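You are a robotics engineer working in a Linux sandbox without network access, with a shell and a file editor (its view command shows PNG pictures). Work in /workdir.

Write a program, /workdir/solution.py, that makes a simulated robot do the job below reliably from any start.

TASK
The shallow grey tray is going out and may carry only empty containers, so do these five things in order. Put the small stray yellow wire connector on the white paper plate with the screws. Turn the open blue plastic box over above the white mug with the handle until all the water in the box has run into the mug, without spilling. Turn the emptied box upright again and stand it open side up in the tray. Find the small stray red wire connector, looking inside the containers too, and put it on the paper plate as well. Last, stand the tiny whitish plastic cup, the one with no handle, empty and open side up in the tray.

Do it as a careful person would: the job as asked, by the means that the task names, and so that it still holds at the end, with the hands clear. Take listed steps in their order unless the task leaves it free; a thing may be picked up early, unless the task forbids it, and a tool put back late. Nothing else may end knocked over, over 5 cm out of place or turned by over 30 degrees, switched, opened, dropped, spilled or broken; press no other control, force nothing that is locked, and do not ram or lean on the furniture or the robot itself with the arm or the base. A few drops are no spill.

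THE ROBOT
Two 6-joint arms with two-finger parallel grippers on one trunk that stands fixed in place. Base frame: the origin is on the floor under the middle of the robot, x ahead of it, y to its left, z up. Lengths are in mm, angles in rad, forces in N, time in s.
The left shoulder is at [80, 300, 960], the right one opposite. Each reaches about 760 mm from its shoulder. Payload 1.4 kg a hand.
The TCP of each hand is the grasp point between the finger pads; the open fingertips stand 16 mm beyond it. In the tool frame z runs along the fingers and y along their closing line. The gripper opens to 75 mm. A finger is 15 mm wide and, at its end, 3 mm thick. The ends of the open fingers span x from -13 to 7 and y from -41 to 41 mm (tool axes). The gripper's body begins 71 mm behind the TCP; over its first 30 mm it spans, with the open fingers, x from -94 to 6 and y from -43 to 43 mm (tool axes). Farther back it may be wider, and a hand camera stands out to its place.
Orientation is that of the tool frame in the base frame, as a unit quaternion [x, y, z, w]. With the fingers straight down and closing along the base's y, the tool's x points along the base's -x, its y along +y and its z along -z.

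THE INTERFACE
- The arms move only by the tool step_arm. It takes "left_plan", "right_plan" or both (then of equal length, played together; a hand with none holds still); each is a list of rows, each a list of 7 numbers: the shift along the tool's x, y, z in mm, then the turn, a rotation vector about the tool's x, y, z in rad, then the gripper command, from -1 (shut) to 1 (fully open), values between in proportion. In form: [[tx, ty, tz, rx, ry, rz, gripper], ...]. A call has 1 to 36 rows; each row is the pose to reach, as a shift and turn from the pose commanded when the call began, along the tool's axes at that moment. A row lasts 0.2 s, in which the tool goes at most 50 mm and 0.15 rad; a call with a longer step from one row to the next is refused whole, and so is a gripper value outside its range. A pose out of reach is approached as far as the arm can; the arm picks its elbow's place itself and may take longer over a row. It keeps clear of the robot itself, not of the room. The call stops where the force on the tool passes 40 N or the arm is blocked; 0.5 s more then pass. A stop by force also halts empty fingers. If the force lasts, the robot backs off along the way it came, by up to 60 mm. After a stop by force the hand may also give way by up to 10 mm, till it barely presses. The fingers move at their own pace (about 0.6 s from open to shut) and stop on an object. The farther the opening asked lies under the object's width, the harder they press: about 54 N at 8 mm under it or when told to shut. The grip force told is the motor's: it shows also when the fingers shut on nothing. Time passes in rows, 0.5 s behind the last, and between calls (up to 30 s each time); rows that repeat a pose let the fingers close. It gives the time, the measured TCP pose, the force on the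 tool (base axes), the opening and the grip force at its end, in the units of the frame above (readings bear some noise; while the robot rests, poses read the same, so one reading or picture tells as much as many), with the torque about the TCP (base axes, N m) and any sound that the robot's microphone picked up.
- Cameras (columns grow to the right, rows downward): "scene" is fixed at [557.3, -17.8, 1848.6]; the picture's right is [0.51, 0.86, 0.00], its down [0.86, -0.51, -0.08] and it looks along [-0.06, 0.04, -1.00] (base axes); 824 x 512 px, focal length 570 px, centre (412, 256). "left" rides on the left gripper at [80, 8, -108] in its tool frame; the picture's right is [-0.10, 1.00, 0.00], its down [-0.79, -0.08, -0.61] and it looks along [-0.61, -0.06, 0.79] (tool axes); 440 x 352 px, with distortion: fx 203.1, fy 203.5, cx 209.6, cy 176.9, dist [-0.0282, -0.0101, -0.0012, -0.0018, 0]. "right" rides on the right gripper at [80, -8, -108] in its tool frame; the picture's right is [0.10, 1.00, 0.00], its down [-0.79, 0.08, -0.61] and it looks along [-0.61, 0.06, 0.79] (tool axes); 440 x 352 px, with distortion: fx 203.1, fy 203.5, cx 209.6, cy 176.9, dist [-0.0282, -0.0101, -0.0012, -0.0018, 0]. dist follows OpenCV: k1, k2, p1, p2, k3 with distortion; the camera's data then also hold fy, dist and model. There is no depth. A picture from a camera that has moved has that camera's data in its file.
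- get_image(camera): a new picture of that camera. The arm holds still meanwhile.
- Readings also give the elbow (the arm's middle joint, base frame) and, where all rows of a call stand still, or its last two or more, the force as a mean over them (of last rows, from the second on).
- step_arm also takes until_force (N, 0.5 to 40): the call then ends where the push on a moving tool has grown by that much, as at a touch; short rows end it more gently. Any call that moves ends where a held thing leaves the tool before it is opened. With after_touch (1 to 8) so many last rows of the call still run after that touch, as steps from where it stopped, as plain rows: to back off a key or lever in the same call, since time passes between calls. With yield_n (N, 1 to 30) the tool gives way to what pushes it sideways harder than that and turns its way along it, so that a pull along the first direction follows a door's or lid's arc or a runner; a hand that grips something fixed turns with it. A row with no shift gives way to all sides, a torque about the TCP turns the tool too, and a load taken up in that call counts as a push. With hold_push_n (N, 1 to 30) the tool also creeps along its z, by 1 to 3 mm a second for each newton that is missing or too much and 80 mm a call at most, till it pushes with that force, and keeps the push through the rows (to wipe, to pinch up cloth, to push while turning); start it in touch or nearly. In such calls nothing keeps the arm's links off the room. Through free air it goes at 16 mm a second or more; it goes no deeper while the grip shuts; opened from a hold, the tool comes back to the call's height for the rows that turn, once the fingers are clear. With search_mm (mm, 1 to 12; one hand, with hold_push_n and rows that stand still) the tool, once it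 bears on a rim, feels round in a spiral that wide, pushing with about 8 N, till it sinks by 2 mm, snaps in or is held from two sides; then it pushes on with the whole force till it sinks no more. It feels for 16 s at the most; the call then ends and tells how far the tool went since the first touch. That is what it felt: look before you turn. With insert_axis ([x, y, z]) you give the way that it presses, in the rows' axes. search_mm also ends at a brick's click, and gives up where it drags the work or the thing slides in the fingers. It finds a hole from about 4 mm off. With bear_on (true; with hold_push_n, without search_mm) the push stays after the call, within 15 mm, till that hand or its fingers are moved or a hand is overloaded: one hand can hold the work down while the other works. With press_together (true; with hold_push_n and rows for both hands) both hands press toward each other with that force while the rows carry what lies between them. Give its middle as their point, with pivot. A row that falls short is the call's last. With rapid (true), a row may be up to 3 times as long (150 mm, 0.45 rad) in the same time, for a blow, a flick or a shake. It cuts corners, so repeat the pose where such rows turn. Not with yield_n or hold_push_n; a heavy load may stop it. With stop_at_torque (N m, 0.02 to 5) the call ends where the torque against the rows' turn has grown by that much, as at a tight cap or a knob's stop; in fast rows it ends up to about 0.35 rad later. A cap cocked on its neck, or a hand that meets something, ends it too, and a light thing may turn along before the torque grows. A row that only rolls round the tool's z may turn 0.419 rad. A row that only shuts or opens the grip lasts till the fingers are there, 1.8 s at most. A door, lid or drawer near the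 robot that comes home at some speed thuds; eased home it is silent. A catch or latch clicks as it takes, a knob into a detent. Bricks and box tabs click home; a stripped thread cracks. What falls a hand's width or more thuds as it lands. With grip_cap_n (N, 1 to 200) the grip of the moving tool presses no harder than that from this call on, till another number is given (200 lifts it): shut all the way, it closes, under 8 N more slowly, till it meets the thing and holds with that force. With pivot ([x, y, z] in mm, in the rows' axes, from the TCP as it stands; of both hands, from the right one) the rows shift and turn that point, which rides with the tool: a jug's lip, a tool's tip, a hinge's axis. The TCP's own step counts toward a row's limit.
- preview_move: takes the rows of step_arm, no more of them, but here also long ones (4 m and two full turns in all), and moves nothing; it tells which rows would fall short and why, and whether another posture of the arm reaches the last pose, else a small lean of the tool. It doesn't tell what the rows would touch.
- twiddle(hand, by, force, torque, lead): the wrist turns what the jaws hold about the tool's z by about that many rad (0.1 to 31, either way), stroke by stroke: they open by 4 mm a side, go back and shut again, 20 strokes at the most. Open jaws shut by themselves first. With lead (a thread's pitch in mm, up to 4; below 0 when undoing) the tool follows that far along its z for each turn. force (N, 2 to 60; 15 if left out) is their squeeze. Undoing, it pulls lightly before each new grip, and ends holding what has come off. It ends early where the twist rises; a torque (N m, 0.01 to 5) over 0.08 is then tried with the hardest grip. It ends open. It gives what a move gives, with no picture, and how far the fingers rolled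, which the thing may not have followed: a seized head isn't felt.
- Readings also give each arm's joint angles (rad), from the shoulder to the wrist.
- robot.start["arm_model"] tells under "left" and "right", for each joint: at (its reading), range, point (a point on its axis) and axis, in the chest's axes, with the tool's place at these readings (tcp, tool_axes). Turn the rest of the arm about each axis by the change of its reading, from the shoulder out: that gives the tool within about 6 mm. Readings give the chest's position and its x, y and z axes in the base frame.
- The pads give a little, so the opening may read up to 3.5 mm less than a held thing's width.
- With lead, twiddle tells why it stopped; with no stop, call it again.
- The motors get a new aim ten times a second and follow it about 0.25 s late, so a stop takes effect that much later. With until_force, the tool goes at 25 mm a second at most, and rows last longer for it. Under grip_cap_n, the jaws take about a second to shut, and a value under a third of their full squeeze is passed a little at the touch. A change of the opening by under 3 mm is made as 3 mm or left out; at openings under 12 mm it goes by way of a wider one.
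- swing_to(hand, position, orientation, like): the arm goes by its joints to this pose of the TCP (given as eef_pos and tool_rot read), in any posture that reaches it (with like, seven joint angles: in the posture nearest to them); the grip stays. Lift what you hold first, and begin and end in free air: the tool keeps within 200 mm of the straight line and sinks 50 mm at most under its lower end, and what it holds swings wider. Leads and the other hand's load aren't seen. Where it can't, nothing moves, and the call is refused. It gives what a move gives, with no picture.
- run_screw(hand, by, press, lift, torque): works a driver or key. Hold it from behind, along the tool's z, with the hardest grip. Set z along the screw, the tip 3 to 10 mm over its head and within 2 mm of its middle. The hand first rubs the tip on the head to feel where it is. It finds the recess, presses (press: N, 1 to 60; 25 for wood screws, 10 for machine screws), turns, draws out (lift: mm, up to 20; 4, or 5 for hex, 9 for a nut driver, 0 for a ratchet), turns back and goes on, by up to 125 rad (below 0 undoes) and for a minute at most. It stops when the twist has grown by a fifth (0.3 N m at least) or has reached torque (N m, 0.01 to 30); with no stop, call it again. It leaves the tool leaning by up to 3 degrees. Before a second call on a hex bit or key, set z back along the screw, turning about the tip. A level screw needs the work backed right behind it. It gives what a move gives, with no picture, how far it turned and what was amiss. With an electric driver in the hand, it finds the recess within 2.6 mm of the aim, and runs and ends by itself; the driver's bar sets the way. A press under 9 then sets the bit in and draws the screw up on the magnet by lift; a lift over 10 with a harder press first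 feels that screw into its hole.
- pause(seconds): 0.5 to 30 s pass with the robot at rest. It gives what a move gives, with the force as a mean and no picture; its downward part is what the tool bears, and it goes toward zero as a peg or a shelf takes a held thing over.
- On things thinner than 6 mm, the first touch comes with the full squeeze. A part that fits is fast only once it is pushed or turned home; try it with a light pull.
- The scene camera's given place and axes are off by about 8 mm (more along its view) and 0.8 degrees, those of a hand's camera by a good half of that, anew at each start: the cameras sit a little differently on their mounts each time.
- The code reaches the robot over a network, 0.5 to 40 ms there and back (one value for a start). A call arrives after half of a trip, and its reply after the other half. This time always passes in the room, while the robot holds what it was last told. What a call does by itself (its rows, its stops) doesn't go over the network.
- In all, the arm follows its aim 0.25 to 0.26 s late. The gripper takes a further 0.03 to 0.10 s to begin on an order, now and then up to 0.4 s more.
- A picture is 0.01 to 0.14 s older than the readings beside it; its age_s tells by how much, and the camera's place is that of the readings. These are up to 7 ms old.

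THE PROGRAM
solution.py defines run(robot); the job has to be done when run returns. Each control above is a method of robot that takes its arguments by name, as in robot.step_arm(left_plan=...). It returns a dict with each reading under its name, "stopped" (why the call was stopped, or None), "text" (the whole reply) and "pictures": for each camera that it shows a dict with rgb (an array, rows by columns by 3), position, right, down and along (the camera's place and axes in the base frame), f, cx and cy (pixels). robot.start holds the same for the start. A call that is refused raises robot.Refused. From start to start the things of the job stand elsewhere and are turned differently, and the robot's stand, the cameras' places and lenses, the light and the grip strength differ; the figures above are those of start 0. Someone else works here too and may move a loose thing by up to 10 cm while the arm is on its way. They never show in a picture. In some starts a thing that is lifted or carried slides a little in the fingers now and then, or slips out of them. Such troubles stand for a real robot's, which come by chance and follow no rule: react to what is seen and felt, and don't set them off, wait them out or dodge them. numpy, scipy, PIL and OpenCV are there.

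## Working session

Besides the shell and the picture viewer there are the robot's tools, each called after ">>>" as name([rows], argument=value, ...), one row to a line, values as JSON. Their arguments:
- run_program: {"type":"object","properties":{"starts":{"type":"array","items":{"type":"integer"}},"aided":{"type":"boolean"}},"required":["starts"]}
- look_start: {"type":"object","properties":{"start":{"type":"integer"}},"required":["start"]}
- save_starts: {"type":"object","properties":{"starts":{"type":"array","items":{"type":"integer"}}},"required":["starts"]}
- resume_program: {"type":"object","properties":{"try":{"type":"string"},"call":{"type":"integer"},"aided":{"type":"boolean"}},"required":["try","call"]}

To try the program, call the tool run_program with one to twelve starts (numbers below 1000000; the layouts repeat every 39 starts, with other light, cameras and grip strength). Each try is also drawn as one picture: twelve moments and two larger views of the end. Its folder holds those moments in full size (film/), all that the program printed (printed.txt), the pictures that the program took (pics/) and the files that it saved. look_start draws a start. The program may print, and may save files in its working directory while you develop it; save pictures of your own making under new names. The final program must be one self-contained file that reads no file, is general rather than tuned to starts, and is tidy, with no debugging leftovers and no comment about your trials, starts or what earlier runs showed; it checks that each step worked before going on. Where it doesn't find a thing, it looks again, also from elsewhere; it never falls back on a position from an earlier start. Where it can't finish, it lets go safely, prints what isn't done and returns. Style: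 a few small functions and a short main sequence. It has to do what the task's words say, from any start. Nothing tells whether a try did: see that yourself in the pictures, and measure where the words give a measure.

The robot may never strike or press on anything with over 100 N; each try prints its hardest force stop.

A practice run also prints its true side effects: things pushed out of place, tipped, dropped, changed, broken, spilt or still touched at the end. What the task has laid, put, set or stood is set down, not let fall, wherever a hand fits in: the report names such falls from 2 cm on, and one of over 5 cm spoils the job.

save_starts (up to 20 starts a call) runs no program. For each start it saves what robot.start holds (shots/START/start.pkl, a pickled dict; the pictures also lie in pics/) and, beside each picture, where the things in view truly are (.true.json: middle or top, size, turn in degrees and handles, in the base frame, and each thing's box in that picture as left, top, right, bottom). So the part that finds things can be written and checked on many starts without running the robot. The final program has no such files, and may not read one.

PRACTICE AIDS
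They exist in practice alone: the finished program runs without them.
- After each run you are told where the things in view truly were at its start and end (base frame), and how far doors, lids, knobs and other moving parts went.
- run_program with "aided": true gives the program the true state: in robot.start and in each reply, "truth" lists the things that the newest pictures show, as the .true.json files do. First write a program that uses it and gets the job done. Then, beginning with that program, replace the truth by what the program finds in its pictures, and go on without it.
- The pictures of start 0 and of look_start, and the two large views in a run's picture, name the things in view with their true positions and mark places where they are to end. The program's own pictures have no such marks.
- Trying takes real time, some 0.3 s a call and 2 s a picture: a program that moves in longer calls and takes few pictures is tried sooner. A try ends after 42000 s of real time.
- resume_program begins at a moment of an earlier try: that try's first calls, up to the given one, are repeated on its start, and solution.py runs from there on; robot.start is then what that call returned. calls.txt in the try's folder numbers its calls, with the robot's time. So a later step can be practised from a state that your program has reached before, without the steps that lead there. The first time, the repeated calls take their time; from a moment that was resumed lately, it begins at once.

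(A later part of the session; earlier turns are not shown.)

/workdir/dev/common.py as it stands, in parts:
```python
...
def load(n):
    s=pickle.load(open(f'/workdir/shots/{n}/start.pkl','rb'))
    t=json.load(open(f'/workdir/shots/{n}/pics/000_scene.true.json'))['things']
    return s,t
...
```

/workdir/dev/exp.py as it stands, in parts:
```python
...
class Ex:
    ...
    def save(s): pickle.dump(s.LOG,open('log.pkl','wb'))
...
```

>>> run_program(starts=[7073,7074,7075,7076,7077,7078,7079,7080,7081,7082,7083,7084])

```text
start 7073: the program ran to its end; ended at 261 s after 123 calls; force stops 0; side effects: none; picture: runs/038_start7073/film.png
truly, at the start (base frame, mm): wire connector middle [424.0, 42.0, 764.0], turned 135.0 degrees; paper plate middle [610.0, -122.0, 757.0], turned 135.0 degrees; single outlet box middle [521.0, 260.0, 782.0], turned -33.0 degrees; mug middle [640.0, 117.0, 795.0], turned 143.0 degrees; fixings tray middle [424.0, 42.0, 767.0], turned 135.0 degrees; wire connector middle [299.0, -161.0, 764.0], turned 135.0 degrees; small cup middle [299.0, -161.0, 763.0], turned 135.0 degrees; drink can middle [393.0, -164.0, 808.0], turned 150.0 degrees; wooden stake middle [499.0, -360.0, 755.0], turned 141.0 degrees; cleated plank top middle [451.0, -218.0, 719.0], turned 135.0 degrees; wooden stake middle [405.0, -443.0, 755.0], turned 138.0 degrees; wood screw middle [559.0, -144.0, 756.0], turned 135.0 degrees; wood screw middle [603.0, -163.0, 756.0], turned 150.0 degrees; wood screw middle [579.0, -117.0, 756.0], turned 125.0 degrees; work glove middle [155.0, -199.0, 754.0]; layout sheet middle [660.0, 395.0, 748.0], its own corners [[831.0, 436.0, 748.0], [664.0, 572.0, 745.0], [488.0, 355.0, 747.0],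 [656.0, 219.0, 744.0]], 100% lying open
truly, at the end (base frame, mm): wire connector middle [595.0, -67.0, 765.0], turned 136.0 degrees; paper plate middle [610.0, -122.0, 757.0], turned 135.0 degrees; single outlet box middle [390.0, 69.0, 786.0], turned -48.0 degrees; mug middle [640.0, 117.0, 795.0], turned 143.0 degrees; fixings tray middle [424.0, 42.0, 767.0], turned 135.0 degrees; wire connector middle [599.0, -182.0, 765.0], turned 45.0 degrees; small cup middle [460.0, 24.0, 767.0], turned -178.0 degrees; wooden stake middle [405.0, -443.0, 755.0], turned 138.0 degrees
The job is done.

start 7074: the program ran to its end; ended at 287 s after 138 calls; force stops 0; side effects: none; picture: runs/038_start7074/film.png
truly, at the start (base frame, mm): wire connector middle [460.0, 7.0, 764.0], turned 135.0 degrees; paper plate middle [645.0, -157.0, 757.0], turned 135.0 degrees; single outlet box middle [529.0, 160.0, 782.0], turned 50.0 degrees; mug middle [606.0, 73.0, 795.0], turned -127.0 degrees; fixings tray middle [460.0, 7.0, 767.0], turned 135.0 degrees; wire connector middle [334.0, -196.0, 764.0], turned 135.0 degrees; small cup middle [334.0, -196.0, 763.0], turned 135.0 degrees; drink can middle [428.0, -199.0, 808.0], turned 150.0 degrees; cleated plank top middle [487.0, -254.0, 719.0], turned 135.0 degrees; wooden stake middle [535.0, -396.0, 755.0], turned 141.0 degrees; wooden stake middle [440.0, -478.0, 755.0], turned 138.0 degrees; work glove middle [191.0, -235.0, 754.0]; wood screw middle [594.0, -180.0, 756.0], turned 135.0 degrees; wood screw middle [614.0, -152.0, 756.0], turned 125.0 degrees; wood screw middle [639.0, -199.0, 756.0], turned 150.0 degrees; wood screw middle [659.0, -171.0, 756.0], turned 140.0 degrees
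truly, at the end (base frame, mm): wire connector middle [615.0, -116.0, 765.0], turned 120.0 degrees; paper plate middle [645.0, -157.0, 757.0], turned 135.0 degrees; single outlet box middle [422.0, 41.0, 786.0], turned 135.0 degrees; mug middle [606.0, 73.0, 795.0], turned -127.0 degrees; fixings tray middle [460.0, 7.0, 767.0], turned 135.0 degrees; wire connector middle [634.0, -218.0, 765.0], turned 47.0 degrees; small cup middle [475.0, -30.0, 767.0], turned -75.0 degrees; wooden stake middle [440.0, -478.0, 755.0], turned 138.0 degrees; work glove middle [23.0, -464.0, 754.0]; cleated plank top middle [487.0, -254.0, 719.0], turned 135.0 degrees
Setback: the box slipped out of the fingers.
The job is done.

start 7075: the program ran to its end; ended at 260 s after 127 calls; force stops 0; side effects: none; picture: runs/038_start7075/film.png
truly, at the start (base frame, mm): wire connector middle [389.0, 7.0, 764.0], turned 135.0 degrees; paper plate middle [574.0, -157.0, 757.0], turned 135.0 degrees; single outlet box middle [507.0, 240.0, 783.0], turned 161.0 degrees; mug middle [558.0, 110.0, 795.0], turned -147.0 degrees; fixings tray middle [389.0, 7.0, 767.0], turned 135.0 degrees; wire connector middle [264.0, -196.0, 764.0], turned 135.0 degrees; small cup middle [264.0, -196.0, 763.0], turned 135.0 degrees; drink can middle [357.0, -199.0, 808.0], turned 150.0 degrees; wooden stake middle [464.0, -396.0, 755.0], turned 141.0 degrees; cleated plank top middle [416.0, -254.0, 719.0], turned 135.0 degrees; wooden stake middle [370.0, -478.0, 755.0], turned 138.0 degrees; wood screw middle [523.0, -180.0, 756.0], turned 135.0 degrees; wood screw middle [568.0, -199.0, 756.0], turned 150.0 degrees; wood screw middle [544.0, -152.0, 756.0], turned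 125.0 degrees; wood screw middle [588.0, -171.0, 756.0], turned 140.0 degrees; layout sheet middle [624.0, 360.0, 748.0], its own corners [[796.0, 400.0, 748.0], [628.0, 536.0, 745.0], [453.0, 320.0, 748.0], [620.0, 184.0, 744.0]], 100% lying open
truly, at the end (base frame, mm): wire connector middle [571.0, -114.0, 765.0], turned 136.0 degrees; paper plate middle [574.0, -157.0, 757.0], turned 135.0 degrees; single outlet box middle [356.0, 37.0, 786.0], turned 132.0 degrees; mug middle [558.0, 110.0, 795.0], turned -147.0 degrees; fixings tray middle [389.0, 7.0, 767.0], turned 135.0 degrees; wire connector middle [612.0, -120.0, 765.0], turned 61.0 degrees; small cup middle [424.0, -14.0, 767.0], turned -179.0 degrees; wooden stake middle [370.0, -478.0, 755.0], turned 138.0 degrees; cleated plank top middle [416.0, -254.0, 719.0], turned 135.0 degrees; wooden stake middle [464.0, -396.0, 755.0], turned 141.0 degrees
The job is done.

start 7076: the program ran to its end; ended at 262 s after 128 calls; force stops 0; side effects: none; picture: runs/038_start7076/film.png
truly, at the start (base frame, mm): wire connector middle [460.0, 7.0, 764.0], turned 135.0 degrees; paper plate middle [645.0, -157.0, 757.0], turned 135.0 degrees; single outlet box middle [539.0, 265.0, 783.0], turned 21.0 degrees; mug middle [630.0, 102.0, 795.0], turned 56.0 degrees; fixings tray middle [460.0, 7.0, 767.0], turned 135.0 degrees; wire connector middle [334.0, -196.0, 764.0], turned 135.0 degrees; small cup middle [334.0, -196.0, 763.0], turned 135.0 degrees; drink can middle [428.0, -199.0, 808.0], turned 150.0 degrees; cleated plank top middle [487.0, -254.0, 719.0], turned 135.0 degrees; wooden stake middle [535.0, -396.0, 755.0], turned 141.0 degrees; wooden stake middle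 [440.0, -478.0, 755.0], turned 138.0 degrees; work glove middle [191.0, -235.0, 754.0]; wood screw middle [594.0, -180.0, 756.0], turned 135.0 degrees; wood screw middle [614.0, -152.0, 756.0], turned 125.0 degrees; wood screw middle [639.0, -199.0, 756.0], turned 150.0 degrees; wood screw middle [659.0, -171.0, 756.0], turned 140.0 degrees
truly, at the end (base frame, mm): wire connector middle [608.0, -166.0, 765.0], turned 150.0 degrees; paper plate middle [645.0, -157.0, 757.0], turned 135.0 degrees; single outlet box middle [426.0, 30.0, 786.0], turned 132.0 degrees; mug middle [630.0, 102.0, 795.0], turned 56.0 degrees; fixings tray middle [460.0, 7.0, 767.0], turned 135.0 degrees; wire connector middle [635.0, -218.0, 765.0], turned 71.0 degrees; small cup middle [496.0, -26.0, 767.0], turned -180.0 degrees; wooden stake middle [440.0, -478.0, 755.0], turned 138.0 degrees
The job is done.

start 7077: the program ran to its end; ended at 287 s after 133 calls; force stops 0; side effects: none; picture: runs/038_start7077/film.png
truly, at the start (base frame, mm): wire connector middle [424.0, 42.0, 764.0], turned 135.0 degrees; paper plate middle [610.0, -122.0, 757.0], turned 135.0 degrees; single outlet box middle [514.0, 194.0, 782.0], turned 44.0 degrees; mug middle [600.0, 93.0, 795.0], turned -45.0 degrees; fixings tray middle [424.0, 42.0, 767.0], turned 135.0 degrees; wire connector middle [299.0, -161.0, 764.0], turned 135.0 degrees; small cup middle [299.0, -161.0, 763.0], turned 135.0 degrees; drink can middle [393.0, -164.0, 808.0], turned 150.0 degrees; wooden stake middle [499.0, -360.0, 755.0], turned 141.0 degrees; cleated plank top middle [451.0, -218.0, 719.0], turned 135.0 degrees; wooden stake middle [405.0, -443.0, 755.0], turned 138.0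 degrees; wood screw middle [559.0, -144.0, 756.0], turned 135.0 degrees; wood screw middle [603.0, -163.0, 756.0], turned 150.0 degrees; wood screw middle [579.0, -117.0, 756.0], turned 125.0 degrees; work glove middle [155.0, -199.0, 754.0]; layout sheet middle [660.0, 395.0, 748.0], its own corners [[831.0, 436.0, 748.0], [664.0, 572.0, 745.0], [488.0, 355.0, 747.0], [656.0, 219.0, 744.0]], 100% lying open
truly, at the end (base frame, mm): wire connector middle [607.0, -79.0, 765.0], turned 122.0 degrees; paper plate middle [610.0, -122.0, 757.0], turned 135.0 degrees; single outlet box middle [393.0, 72.0, 786.0], turned 135.0 degrees; mug middle [600.0, 93.0, 795.0], turned -45.0 degrees; fixings tray middle [424.0, 42.0, 767.0], turned 135.0 degrees; wire connector middle [563.0, -122.0, 765.0], turned 106.0 degrees; small cup middle [453.0, 18.0, 767.0], turned -61.0 degrees; wooden stake middle [405.0, -443.0, 755.0], turned 138.0 degrees
Setback: the cup is not where it was.
The job is done.

start 7078: the program ran to its end; ended at 289 s after 139 calls; force stops 0; side effects: none; picture: runs/038_start7078/film.png
truly, at the start (base frame, mm): wire connector middle [424.0, -28.0, 764.0], turned 135.0 degrees; paper plate middle [610.0, -192.0, 757.0], turned 135.0 degrees; single outlet box middle [515.0, 206.0, 782.0], turned -41.0 degrees; mug middle [584.0, 71.0, 795.0], turned -83.0 degrees; fixings tray middle [424.0, -28.0, 767.0], turned 135.0 degrees; wire connector middle [299.0, -232.0, 764.0], turned 135.0 degrees; small cup middle [299.0, -232.0, 763.0], turned 135.0 degrees; drink can middle [393.0, -235.0, 808.0], turned 150.0 degrees; cleated plank top middle [451.0, -289.0, 719.0], turned 135.0 degrees; work glove middle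 [155.0, -270.0, 754.0]; wooden stake middle [499.0, -431.0, 755.0], turned 141.0 degrees; wooden stake middle [405.0, -514.0, 755.0], turned 138.0 degrees; wood screw middle [559.0, -215.0, 756.0], turned 135.0 degrees; layout sheet middle [660.0, 325.0, 748.0], its own corners [[831.0, 365.0, 748.0], [664.0, 501.0, 745.0], [488.0, 284.0, 748.0], [656.0, 148.0, 744.0]], 100% lying open; wood screw middle [579.0, -187.0, 756.0], turned 125.0 degrees; wood screw middle [603.0, -234.0, 756.0], turned 150.0 degrees
truly, at the end (base frame, mm): wire connector middle [611.0, -146.0, 765.0], turned -179.0 degrees; paper plate middle [610.0, -192.0, 757.0], turned 135.0 degrees; single outlet box middle [384.0, 6.0, 786.0], turned -45.0 degrees; mug middle [583.0, 71.0, 795.0], turned -83.0 degrees; fixings tray middle [424.0, -28.0, 767.0], turned 135.0 degrees; wire connector middle [548.0, -182.0, 765.0], turned 30.0 degrees; small cup middle [432.0, -66.0, 767.0], turned -61.0 degrees; wooden stake middle [405.0, -514.0, 755.0], turned 138.0 degrees; cleated plank top middle [451.0, -289.0, 719.0], turned 135.0 degrees; work glove middle [-13.0, -499.0, 754.0]; wooden stake middle [499.0, -431.0, 755.0], turned 141.0 degrees
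Setback: the box slipped out of the fingers.
The job is done.

start 7079: the program ran to its end; ended at 280 s after 135 calls; force stops 0; side effects: none; picture: runs/038_start7079/film.png
truly, at the start (base frame, mm): wire connector middle [460.0, 78.0, 764.0], turned 135.0 degrees; paper plate middle [645.0, -86.0, 757.0], turned 135.0 degrees; single outlet box middle [561.0, 351.0, 783.0], turned 121.0 degrees; mug middle [613.0, 200.0, 795.0], turned 50.0 degrees; fixings tray middle [460.0, 78.0, 767.0], turned 135.0 degrees; wire connector middle [334.0, -126.0, 764.0], turned 135.0 degrees; small cup middle [334.0, -126.0, 763.0], turned 135.0 degrees; wooden stake middle [440.0, -408.0, 755.0], turned 138.0 degrees; cleated plank top middle [487.0, -183.0, 719.0], turned 135.0 degrees; wooden stake middle [535.0, -325.0, 755.0], turned 141.0 degrees; drink can middle [428.0, -128.0, 808.0], turned 150.0 degrees; work glove middle [191.0, -164.0, 754.0]; wood screw middle [594.0, -109.0, 756.0], turned 135.0 degrees; wood screw middle [639.0, -128.0, 756.0], turned 150.0 degrees; wood screw middle [614.0, -81.0, 756.0], turned 125.0 degrees; wood screw middle [659.0, -100.0, 756.0], turned 140.0 degrees
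truly, at the end (base frame, mm): wire connector middle [585.0, -78.0, 765.0], turned 149.0 degrees; paper plate middle [645.0, -86.0, 757.0], turned 135.0 degrees; single outlet box middle [429.0, 107.0, 786.0], turned 135.0 degrees; mug middle [613.0, 200.0, 795.0], turned 50.0 degrees; fixings tray middle [460.0, 78.0, 767.0], turned 135.0 degrees; wire connector middle [640.0, -146.0, 765.0], turned 46.0 degrees; small cup middle [510.0, 56.0, 767.0], turned 164.0 degrees; wooden stake middle [440.0, -408.0, 755.0], turned 138.0 degrees
Setback: the cup seems to have moved.
Setback: the can seems to have moved.
The job is done.

start 7080: the program ran to its end; ended at 265 s after 124 calls; force stops 0; side effects: none; picture: runs/038_start7080/film.png
truly, at the start (base frame, mm): wire connector middle [389.0, 7.0, 764.0], turned 135.0 degrees; paper plate middle [574.0, -157.0, 757.0], turned 135.0 degrees; single outlet box middle [457.0, 196.0, 782.0], turned 133.0 degrees; mug middle [572.0, 110.0, 795.0], turned -29.0 degrees; fixings tray middle [389.0, 7.0, 767.0], turned 135.0 degrees; wire connector middle [264.0, -196.0, 764.0], turned 135.0 degrees; small cup middle [264.0, -196.0, 763.0], turned 135.0 degrees; drink can middle [357.0, -199.0, 808.0], turned 150.0 degrees; wooden stake middle [464.0, -396.0, 755.0], turned 141.0 degrees; cleated plank top middle [416.0, -254.0, 719.0], turned 135.0 degrees; wooden stake middle [370.0, -478.0, 755.0], turned 138.0 degrees; wood screw middle [523.0, -180.0, 756.0], turned 135.0 degrees; wood screw middle [568.0, -199.0, 756.0], turned 150.0 degrees; wood screw middle [544.0, -152.0, 756.0], turned 125.0 degrees; wood screw middle [588.0, -171.0, 756.0], turned 140.0 degrees; layout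 sheet middle [624.0, 360.0, 748.0], its own corners [[796.0, 400.0, 748.0], [628.0, 536.0, 745.0], [453.0, 320.0, 747.0], [620.0, 184.0, 744.0]], 100% lying open
truly, at the end (base frame, mm): wire connector middle [571.0, -113.0, 765.0], turned 15.0 degrees; paper plate middle [574.0, -157.0, 757.0], turned 135.0 degrees; single outlet box middle [358.0, 35.0, 786.0], turned 134.0 degrees; mug middle [572.0, 110.0, 795.0], turned -29.0 degrees; fixings tray middle [389.0, 7.0, 767.0], turned 135.0 degrees; wire connector middle [526.0, -156.0, 765.0], turned -106.0 degrees; small cup middle [415.0, -35.0, 767.0], turned -179.0 degrees; wooden stake middle [370.0, -478.0, 755.0], turned 138.0 degrees; cleated plank top middle [416.0, -254.0, 719.0], turned 135.0 degrees; wooden stake middle [464.0, -396.0, 755.0], turned 141.0 degrees
The job is done.

start 7081: the program ran to its end; ended at 260 s after 122 calls; force stops 0; side effects: none; picture: runs/038_start7081/film.png
truly, at the start (base frame, mm): wire connector middle [424.0, 42.0, 764.0], turned 135.0 degrees; paper plate middle [610.0, -122.0, 757.0], turned 135.0 degrees; single outlet box middle [468.0, 218.0, 782.0], turned 82.0 degrees; mug middle [576.0, 130.0, 795.0], turned 73.0 degrees; fixings tray middle [424.0, 42.0, 767.0], turned 135.0 degrees; wire connector middle [299.0, -161.0, 764.0], turned 135.0 degrees; small cup middle [299.0, -161.0, 763.0], turned 135.0 degrees; drink can middle [393.0, -164.0, 808.0], turned 150.0 degrees; wooden stake middle [499.0, -360.0, 755.0], turned 141.0 degrees; cleated plank top middle [451.0, -218.0, 719.0], turned 135.0 degrees; wooden stake middle [405.0, -443.0, 755.0], turned 138.0 degrees; wood screw middle [559.0, -144.0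, 756.0], turned 135.0 degrees; wood screw middle [603.0, -163.0, 756.0], turned 150.0 degrees; wood screw middle [579.0, -117.0, 756.0], turned 125.0 degrees; work glove middle [155.0, -199.0, 754.0]; wood screw middle [624.0, -136.0, 756.0], turned 140.0 degrees
truly, at the end (base frame, mm): wire connector middle [598.0, -67.0, 765.0], turned 120.0 degrees; paper plate middle [610.0, -122.0, 757.0], turned 135.0 degrees; single outlet box middle [387.0, 76.0, 786.0], turned 135.0 degrees; mug middle [576.0, 130.0, 795.0], turned 73.0 degrees; fixings tray middle [424.0, 42.0, 767.0], turned 135.0 degrees; wire connector middle [552.0, -114.0, 765.0], turned 104.0 degrees; small cup middle [438.0, 13.0, 767.0], turned -75.0 degrees; wooden stake middle [405.0, -443.0, 755.0], turned 138.0 degrees
The job is done.

start 7082: the program ran to its end; ended at 260 s after 126 calls; force stops 0; side effects: none; picture: runs/038_start7082/film.png
truly, at the start (base frame, mm): wire connector middle [424.0, 42.0, 764.0], turned 135.0 degrees; paper plate middle [610.0, -122.0, 757.0], turned 135.0 degrees; single outlet box middle [534.0, 292.0, 783.0], turned 30.0 degrees; mug middle [601.0, 146.0, 795.0], turned -39.0 degrees; fixings tray middle [424.0, 42.0, 767.0], turned 135.0 degrees; wire connector middle [299.0, -161.0, 764.0], turned 135.0 degrees; small cup middle [299.0, -161.0, 763.0], turned 135.0 degrees; drink can middle [393.0, -164.0, 808.0], turned 150.0 degrees; wooden stake middle [499.0, -360.0, 755.0], turned 141.0 degrees; cleated plank top middle [451.0, -218.0, 719.0], turned 135.0 degrees; wooden stake middle [405.0, -443.0, 755.0], turned 138.0 degrees; wood screw middle [559.0, -144.0, 756.0], turned 135.0 degrees; wood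 screw middle [603.0, -163.0, 756.0], turned 150.0 degrees; wood screw middle [579.0, -117.0, 756.0], turned 125.0 degrees; work glove middle [155.0, -199.0, 754.0]; wood screw middle [624.0, -136.0, 756.0], turned 140.0 degrees
truly, at the end (base frame, mm): wire connector middle [582.0, -73.0, 765.0], turned 149.0 degrees; paper plate middle [610.0, -122.0, 757.0], turned 135.0 degrees; single outlet box middle [392.0, 70.0, 786.0], turned 135.0 degrees; mug middle [601.0, 146.0, 795.0], turned -39.0 degrees; fixings tray middle [424.0, 42.0, 767.0], turned 135.0 degrees; wire connector middle [563.0, -120.0, 765.0], turned 89.0 degrees; small cup middle [446.0, 10.0, 767.0], turned 136.0 degrees; wooden stake middle [405.0, -443.0, 755.0], turned 138.0 degrees; work glove middle [-13.0, -428.0, 754.0]; cleated plank top middle [451.0, -218.0, 719.0], turned 135.0 degrees
The job is done.

start 7083: the program ran to its end; ended at 275 s after 136 calls; force stops 0; side effects: none; picture: runs/038_start7083/film.png
truly, at the start (base frame, mm): wire connector middle [460.0, 78.0, 764.0], turned 135.0 degrees; paper plate middle [645.0, -86.0, 757.0], turned 135.0 degrees; single outlet box middle [585.0, 281.0, 782.0], turned 144.0 degrees; mug middle [635.0, 129.0, 795.0], turned -45.0 degrees; fixings tray middle [460.0, 78.0, 767.0], turned 135.0 degrees; wire connector middle [334.0, -126.0, 764.0], turned 135.0 degrees; small cup middle [334.0, -126.0, 763.0], turned 135.0 degrees; wooden stake middle [440.0, -408.0, 755.0], turned 138.0 degrees; cleated plank top middle [487.0, -183.0, 719.0], turned 135.0 degrees; wooden stake middle [535.0, -325.0, 755.0], turned 141.0 degrees; drink can middle [428.0, -128.0, 808.0], turned 150.0 degrees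; work glove middle [191.0, -164.0, 754.0]; wood screw middle [594.0, -109.0, 756.0], turned 135.0 degrees; wood screw middle [639.0, -128.0, 756.0], turned 150.0 degrees; wood screw middle [614.0, -81.0, 756.0], turned 125.0 degrees; wood screw middle [659.0, -100.0, 756.0], turned 140.0 degrees
truly, at the end (base frame, mm): wire connector middle [585.0, -80.0, 765.0], turned 180.0 degrees; paper plate middle [645.0, -86.0, 757.0], turned 135.0 degrees; single outlet box middle [427.0, 106.0, 786.0], turned 135.0 degrees; mug middle [635.0, 129.0, 795.0], turned -45.0 degrees; fixings tray middle [460.0, 78.0, 767.0], turned 135.0 degrees; wire connector middle [633.0, -146.0, 765.0], turned 76.0 degrees; small cup middle [482.0, 45.0, 767.0], turned 150.0 degrees; wooden stake middle [440.0, -408.0, 755.0], turned 138.0 degrees
The job is done.

start 7084: the program ran to its end; ended at 291 s after 131 calls; force stops 0; side effects: none; picture: runs/038_start7084/film.png
truly, at the start (base frame, mm): wire connector middle [389.0, 7.0, 764.0], turned 135.0 degrees; paper plate middle [574.0, -157.0, 757.0], turned 135.0 degrees; single outlet box middle [510.0, 206.0, 782.0], turned 136.0 degrees; mug middle [564.0, 58.0, 795.0], turned -45.0 degrees; fixings tray middle [389.0, 7.0, 767.0], turned 135.0 degrees; wire connector middle [264.0, -196.0, 764.0], turned 135.0 degrees; small cup middle [264.0, -196.0, 763.0], turned 135.0 degrees; drink can middle [357.0, -199.0, 808.0], turned 150.0 degrees; wooden stake middle [464.0, -396.0, 755.0], turned 141.0 degrees; cleated plank top middle [416.0, -254.0, 719.0], turned 135.0 degrees; wooden stake middle [370.0, -478.0, 755.0], turned 138.0 degrees; wood screw middle [523.0, -180.0, 756.0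], turned 135.0 degrees; wood screw middle [568.0, -199.0, 756.0], turned 150.0 degrees; wood screw middle [544.0, -152.0, 756.0], turned 125.0 degrees; wood screw middle [588.0, -171.0, 756.0], turned 140.0 degrees; layout sheet middle [624.0, 360.0, 748.0], its own corners [[796.0, 400.0, 748.0], [628.0, 536.0, 745.0], [453.0, 320.0, 747.0], [620.0, 184.0, 744.0]], 100% lying open
truly, at the end (base frame, mm): wire connector middle [543.0, -112.0, 765.0], turned 91.0 degrees; paper plate middle [574.0, -157.0, 757.0], turned 135.0 degrees; single outlet box middle [355.0, 36.0, 786.0], turned 134.0 degrees; mug middle [564.0, 58.0, 795.0], turned -45.0 degrees; fixings tray middle [389.0, 7.0, 767.0], turned 135.0 degrees; wire connector middle [584.0, -108.0, 765.0], turned 75.0 degrees; small cup middle [422.0, -15.0, 767.0], turned -177.0 degrees; wooden stake middle [370.0, -478.0, 755.0], turned 138.0 degrees; cleated plank top middle [416.0, -254.0, 719.0], turned 135.0 degrees; wooden stake middle [464.0, -396.0, 755.0], turned 141.0 degrees
Setback: the cup seems to have moved.
Setback: the can seems to have moved.
The job is done.
```

```bash
cd /workdir; cmp solution.py runs/038_start7073/solution.py && echo "solution.py == tested file"; cp solution.py out/solution_v7.py; rm -rf src_v7; cp -r src src_v7; grep -nE "open\(|pickle|truth|sys\.|import " solution.py; cat > dev/ends.py <<'EOF'
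import glob,json,numpy as np
from PIL import Image,ImageDraw
def proj(m,p):
    d=np.array(p)-m['position']; z=d@m['along']
    return m['cx']+m['f']*(d@m['right'])/z, m['cy']+m['f']*(d@m['down'])/z
def crop(f,p,half,size,label):
    m=json.load(open(f[:-3]+'json')); u,v=proj(m,p); h=half*m['f']/(m['position'][2]-760)
    t=Image.open(f).convert('RGB').crop((int(u-h),int(v-h),int(u+h),int(v+h))).resize((size,size),Image.BICUBIC)
    ImageDraw.Draw(t).text((3,3),label,fill=(255,255,0)); return t
tray={7073:(424,42),7074:(460,7),7075:(389,7),7076:(460,7),7077:(424,42),7078:(424,-28),7079:(460,78),7080:(389,7),7081:(424,42),7082:(424,42),7083:(460,78),7084:(389,7)}
scenes=lambda s: sorted(glob.glob(f'/workdir/runs/038_start{s}/pics/*_scene.png'))
out=Image.new('RGB',(1680,1260))
for i,(s,(x,y)) in enumerate(tray.items()):
    out.paste(crop(scenes(s)[-1],(x+105,y-35,770),255,420,str(s)),(420*(i%4),420*(i//4)))
out.save('/workdir/out/ends038.png')
rows=[(7074,(529,160,790),75),(7078,(515,206,790),75),(7077,(299,-161,765),130),(7079,(380,-126,780),130),(7084,(310,-196,780),130)]
n=max(len(scenes(s))-2 for s,_,_ in rows); out=Image.new('RGB',(120*n,120*len(rows)))
for j,(s,p,h) in enumerate(rows):
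    for i,f in enumerate(scenes(s)[2:]): out.paste(crop(f,p,h,120,f'{s} {f[-13:-10]}'),(120*i,120*j))
out.save('/workdir/out/setbacks038.png')
EOF
python3 dev/ends.py
```

```text
solution.py == tested file
8:import copy
9:from collections import namedtuple
11:import cv2
12:import numpy as np
13:from scipy.optimize import least_squares
14:from scipy.spatial.transform import Rotation
```

View /workdir/out/ends038.png

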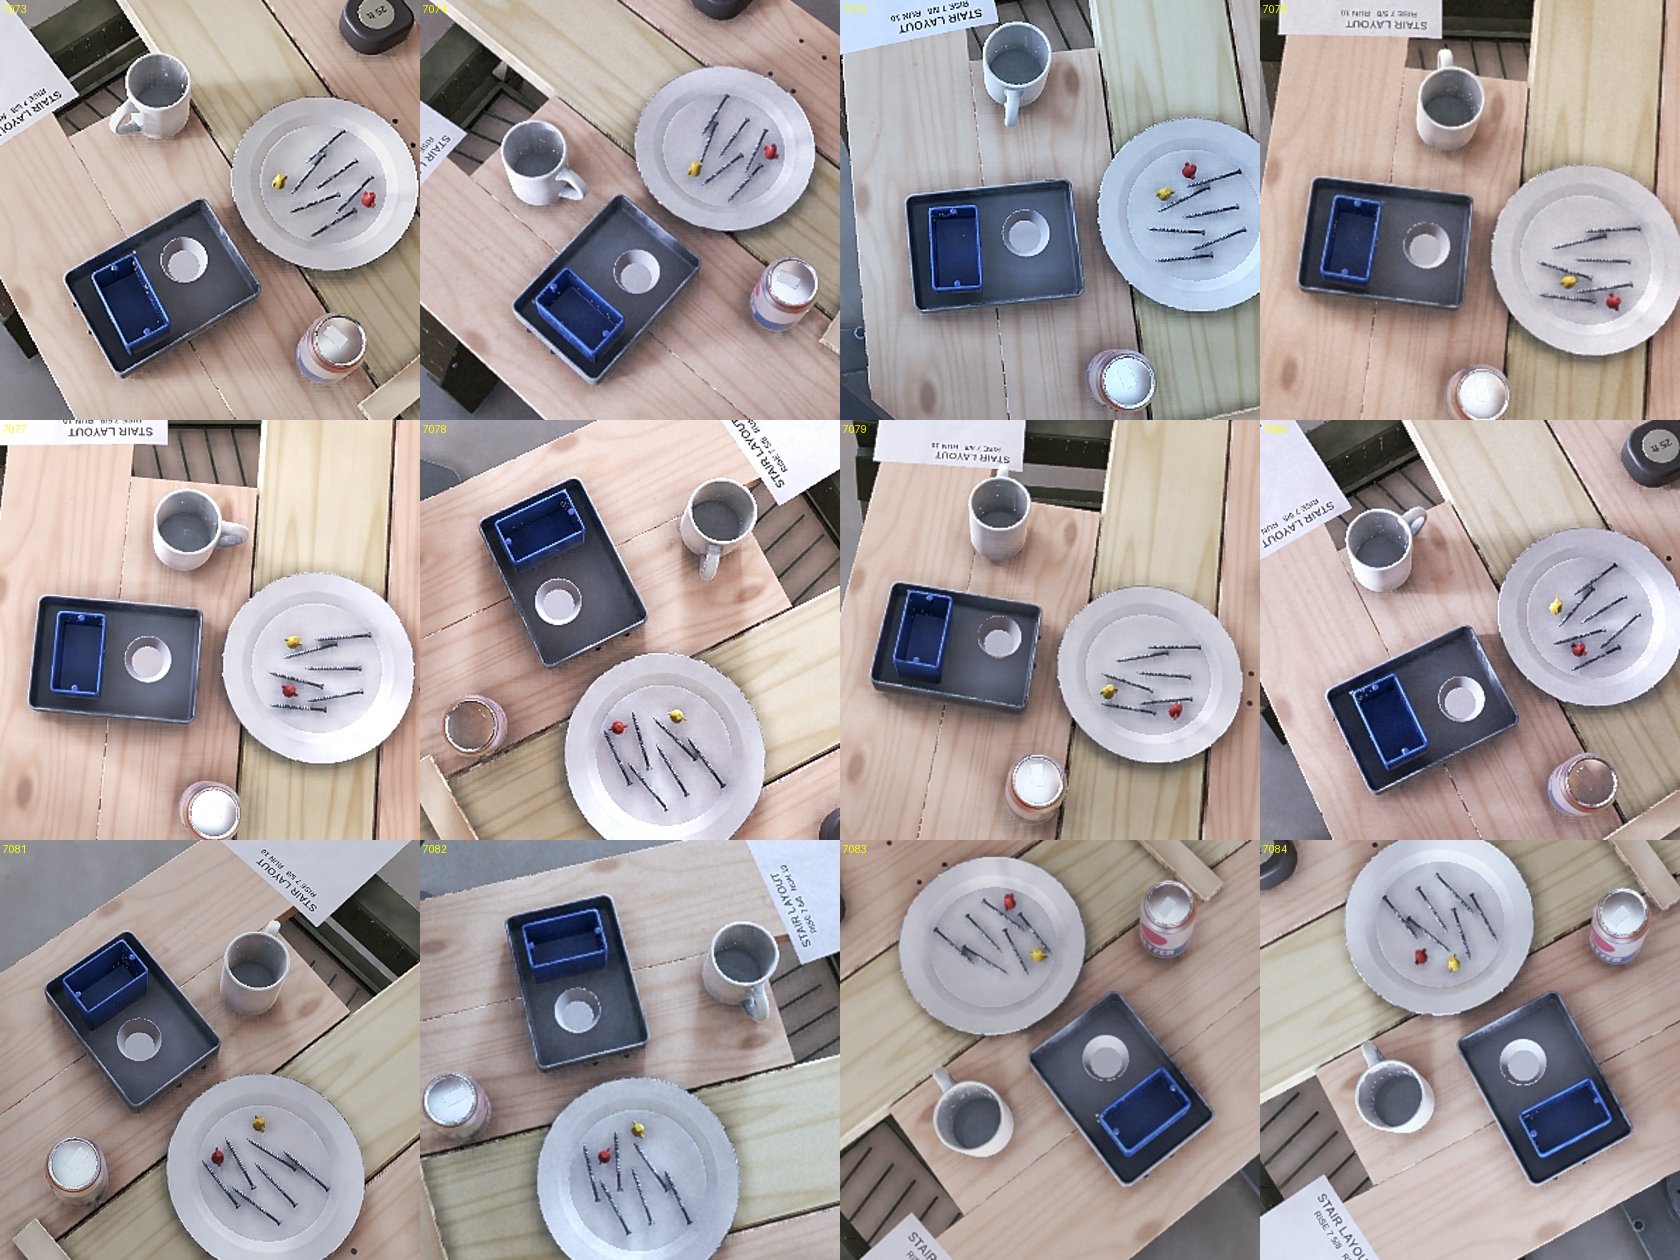

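View /workdir/out/setbacks038.png

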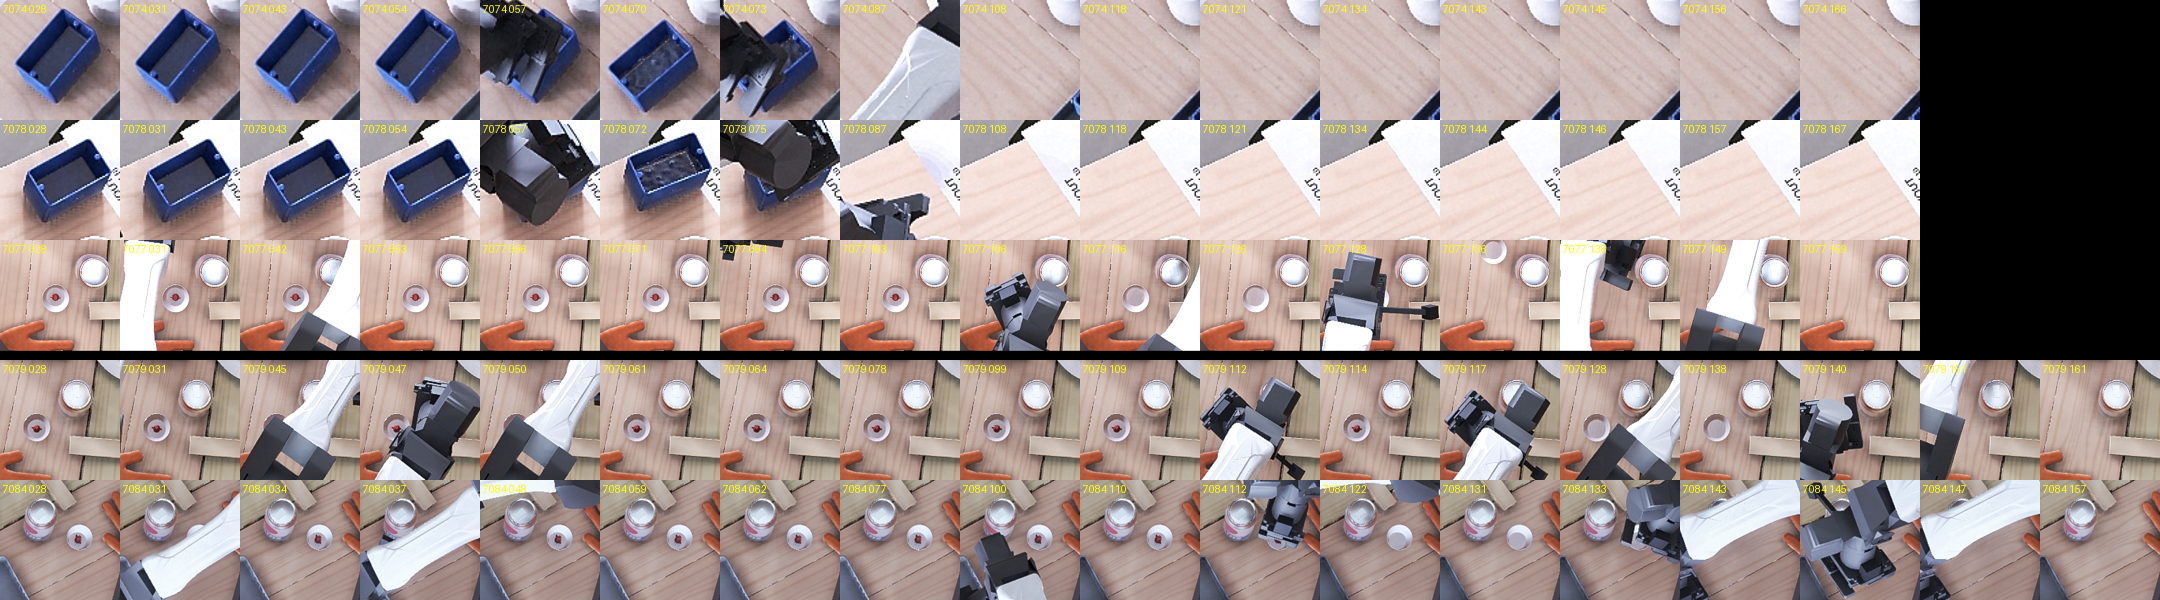

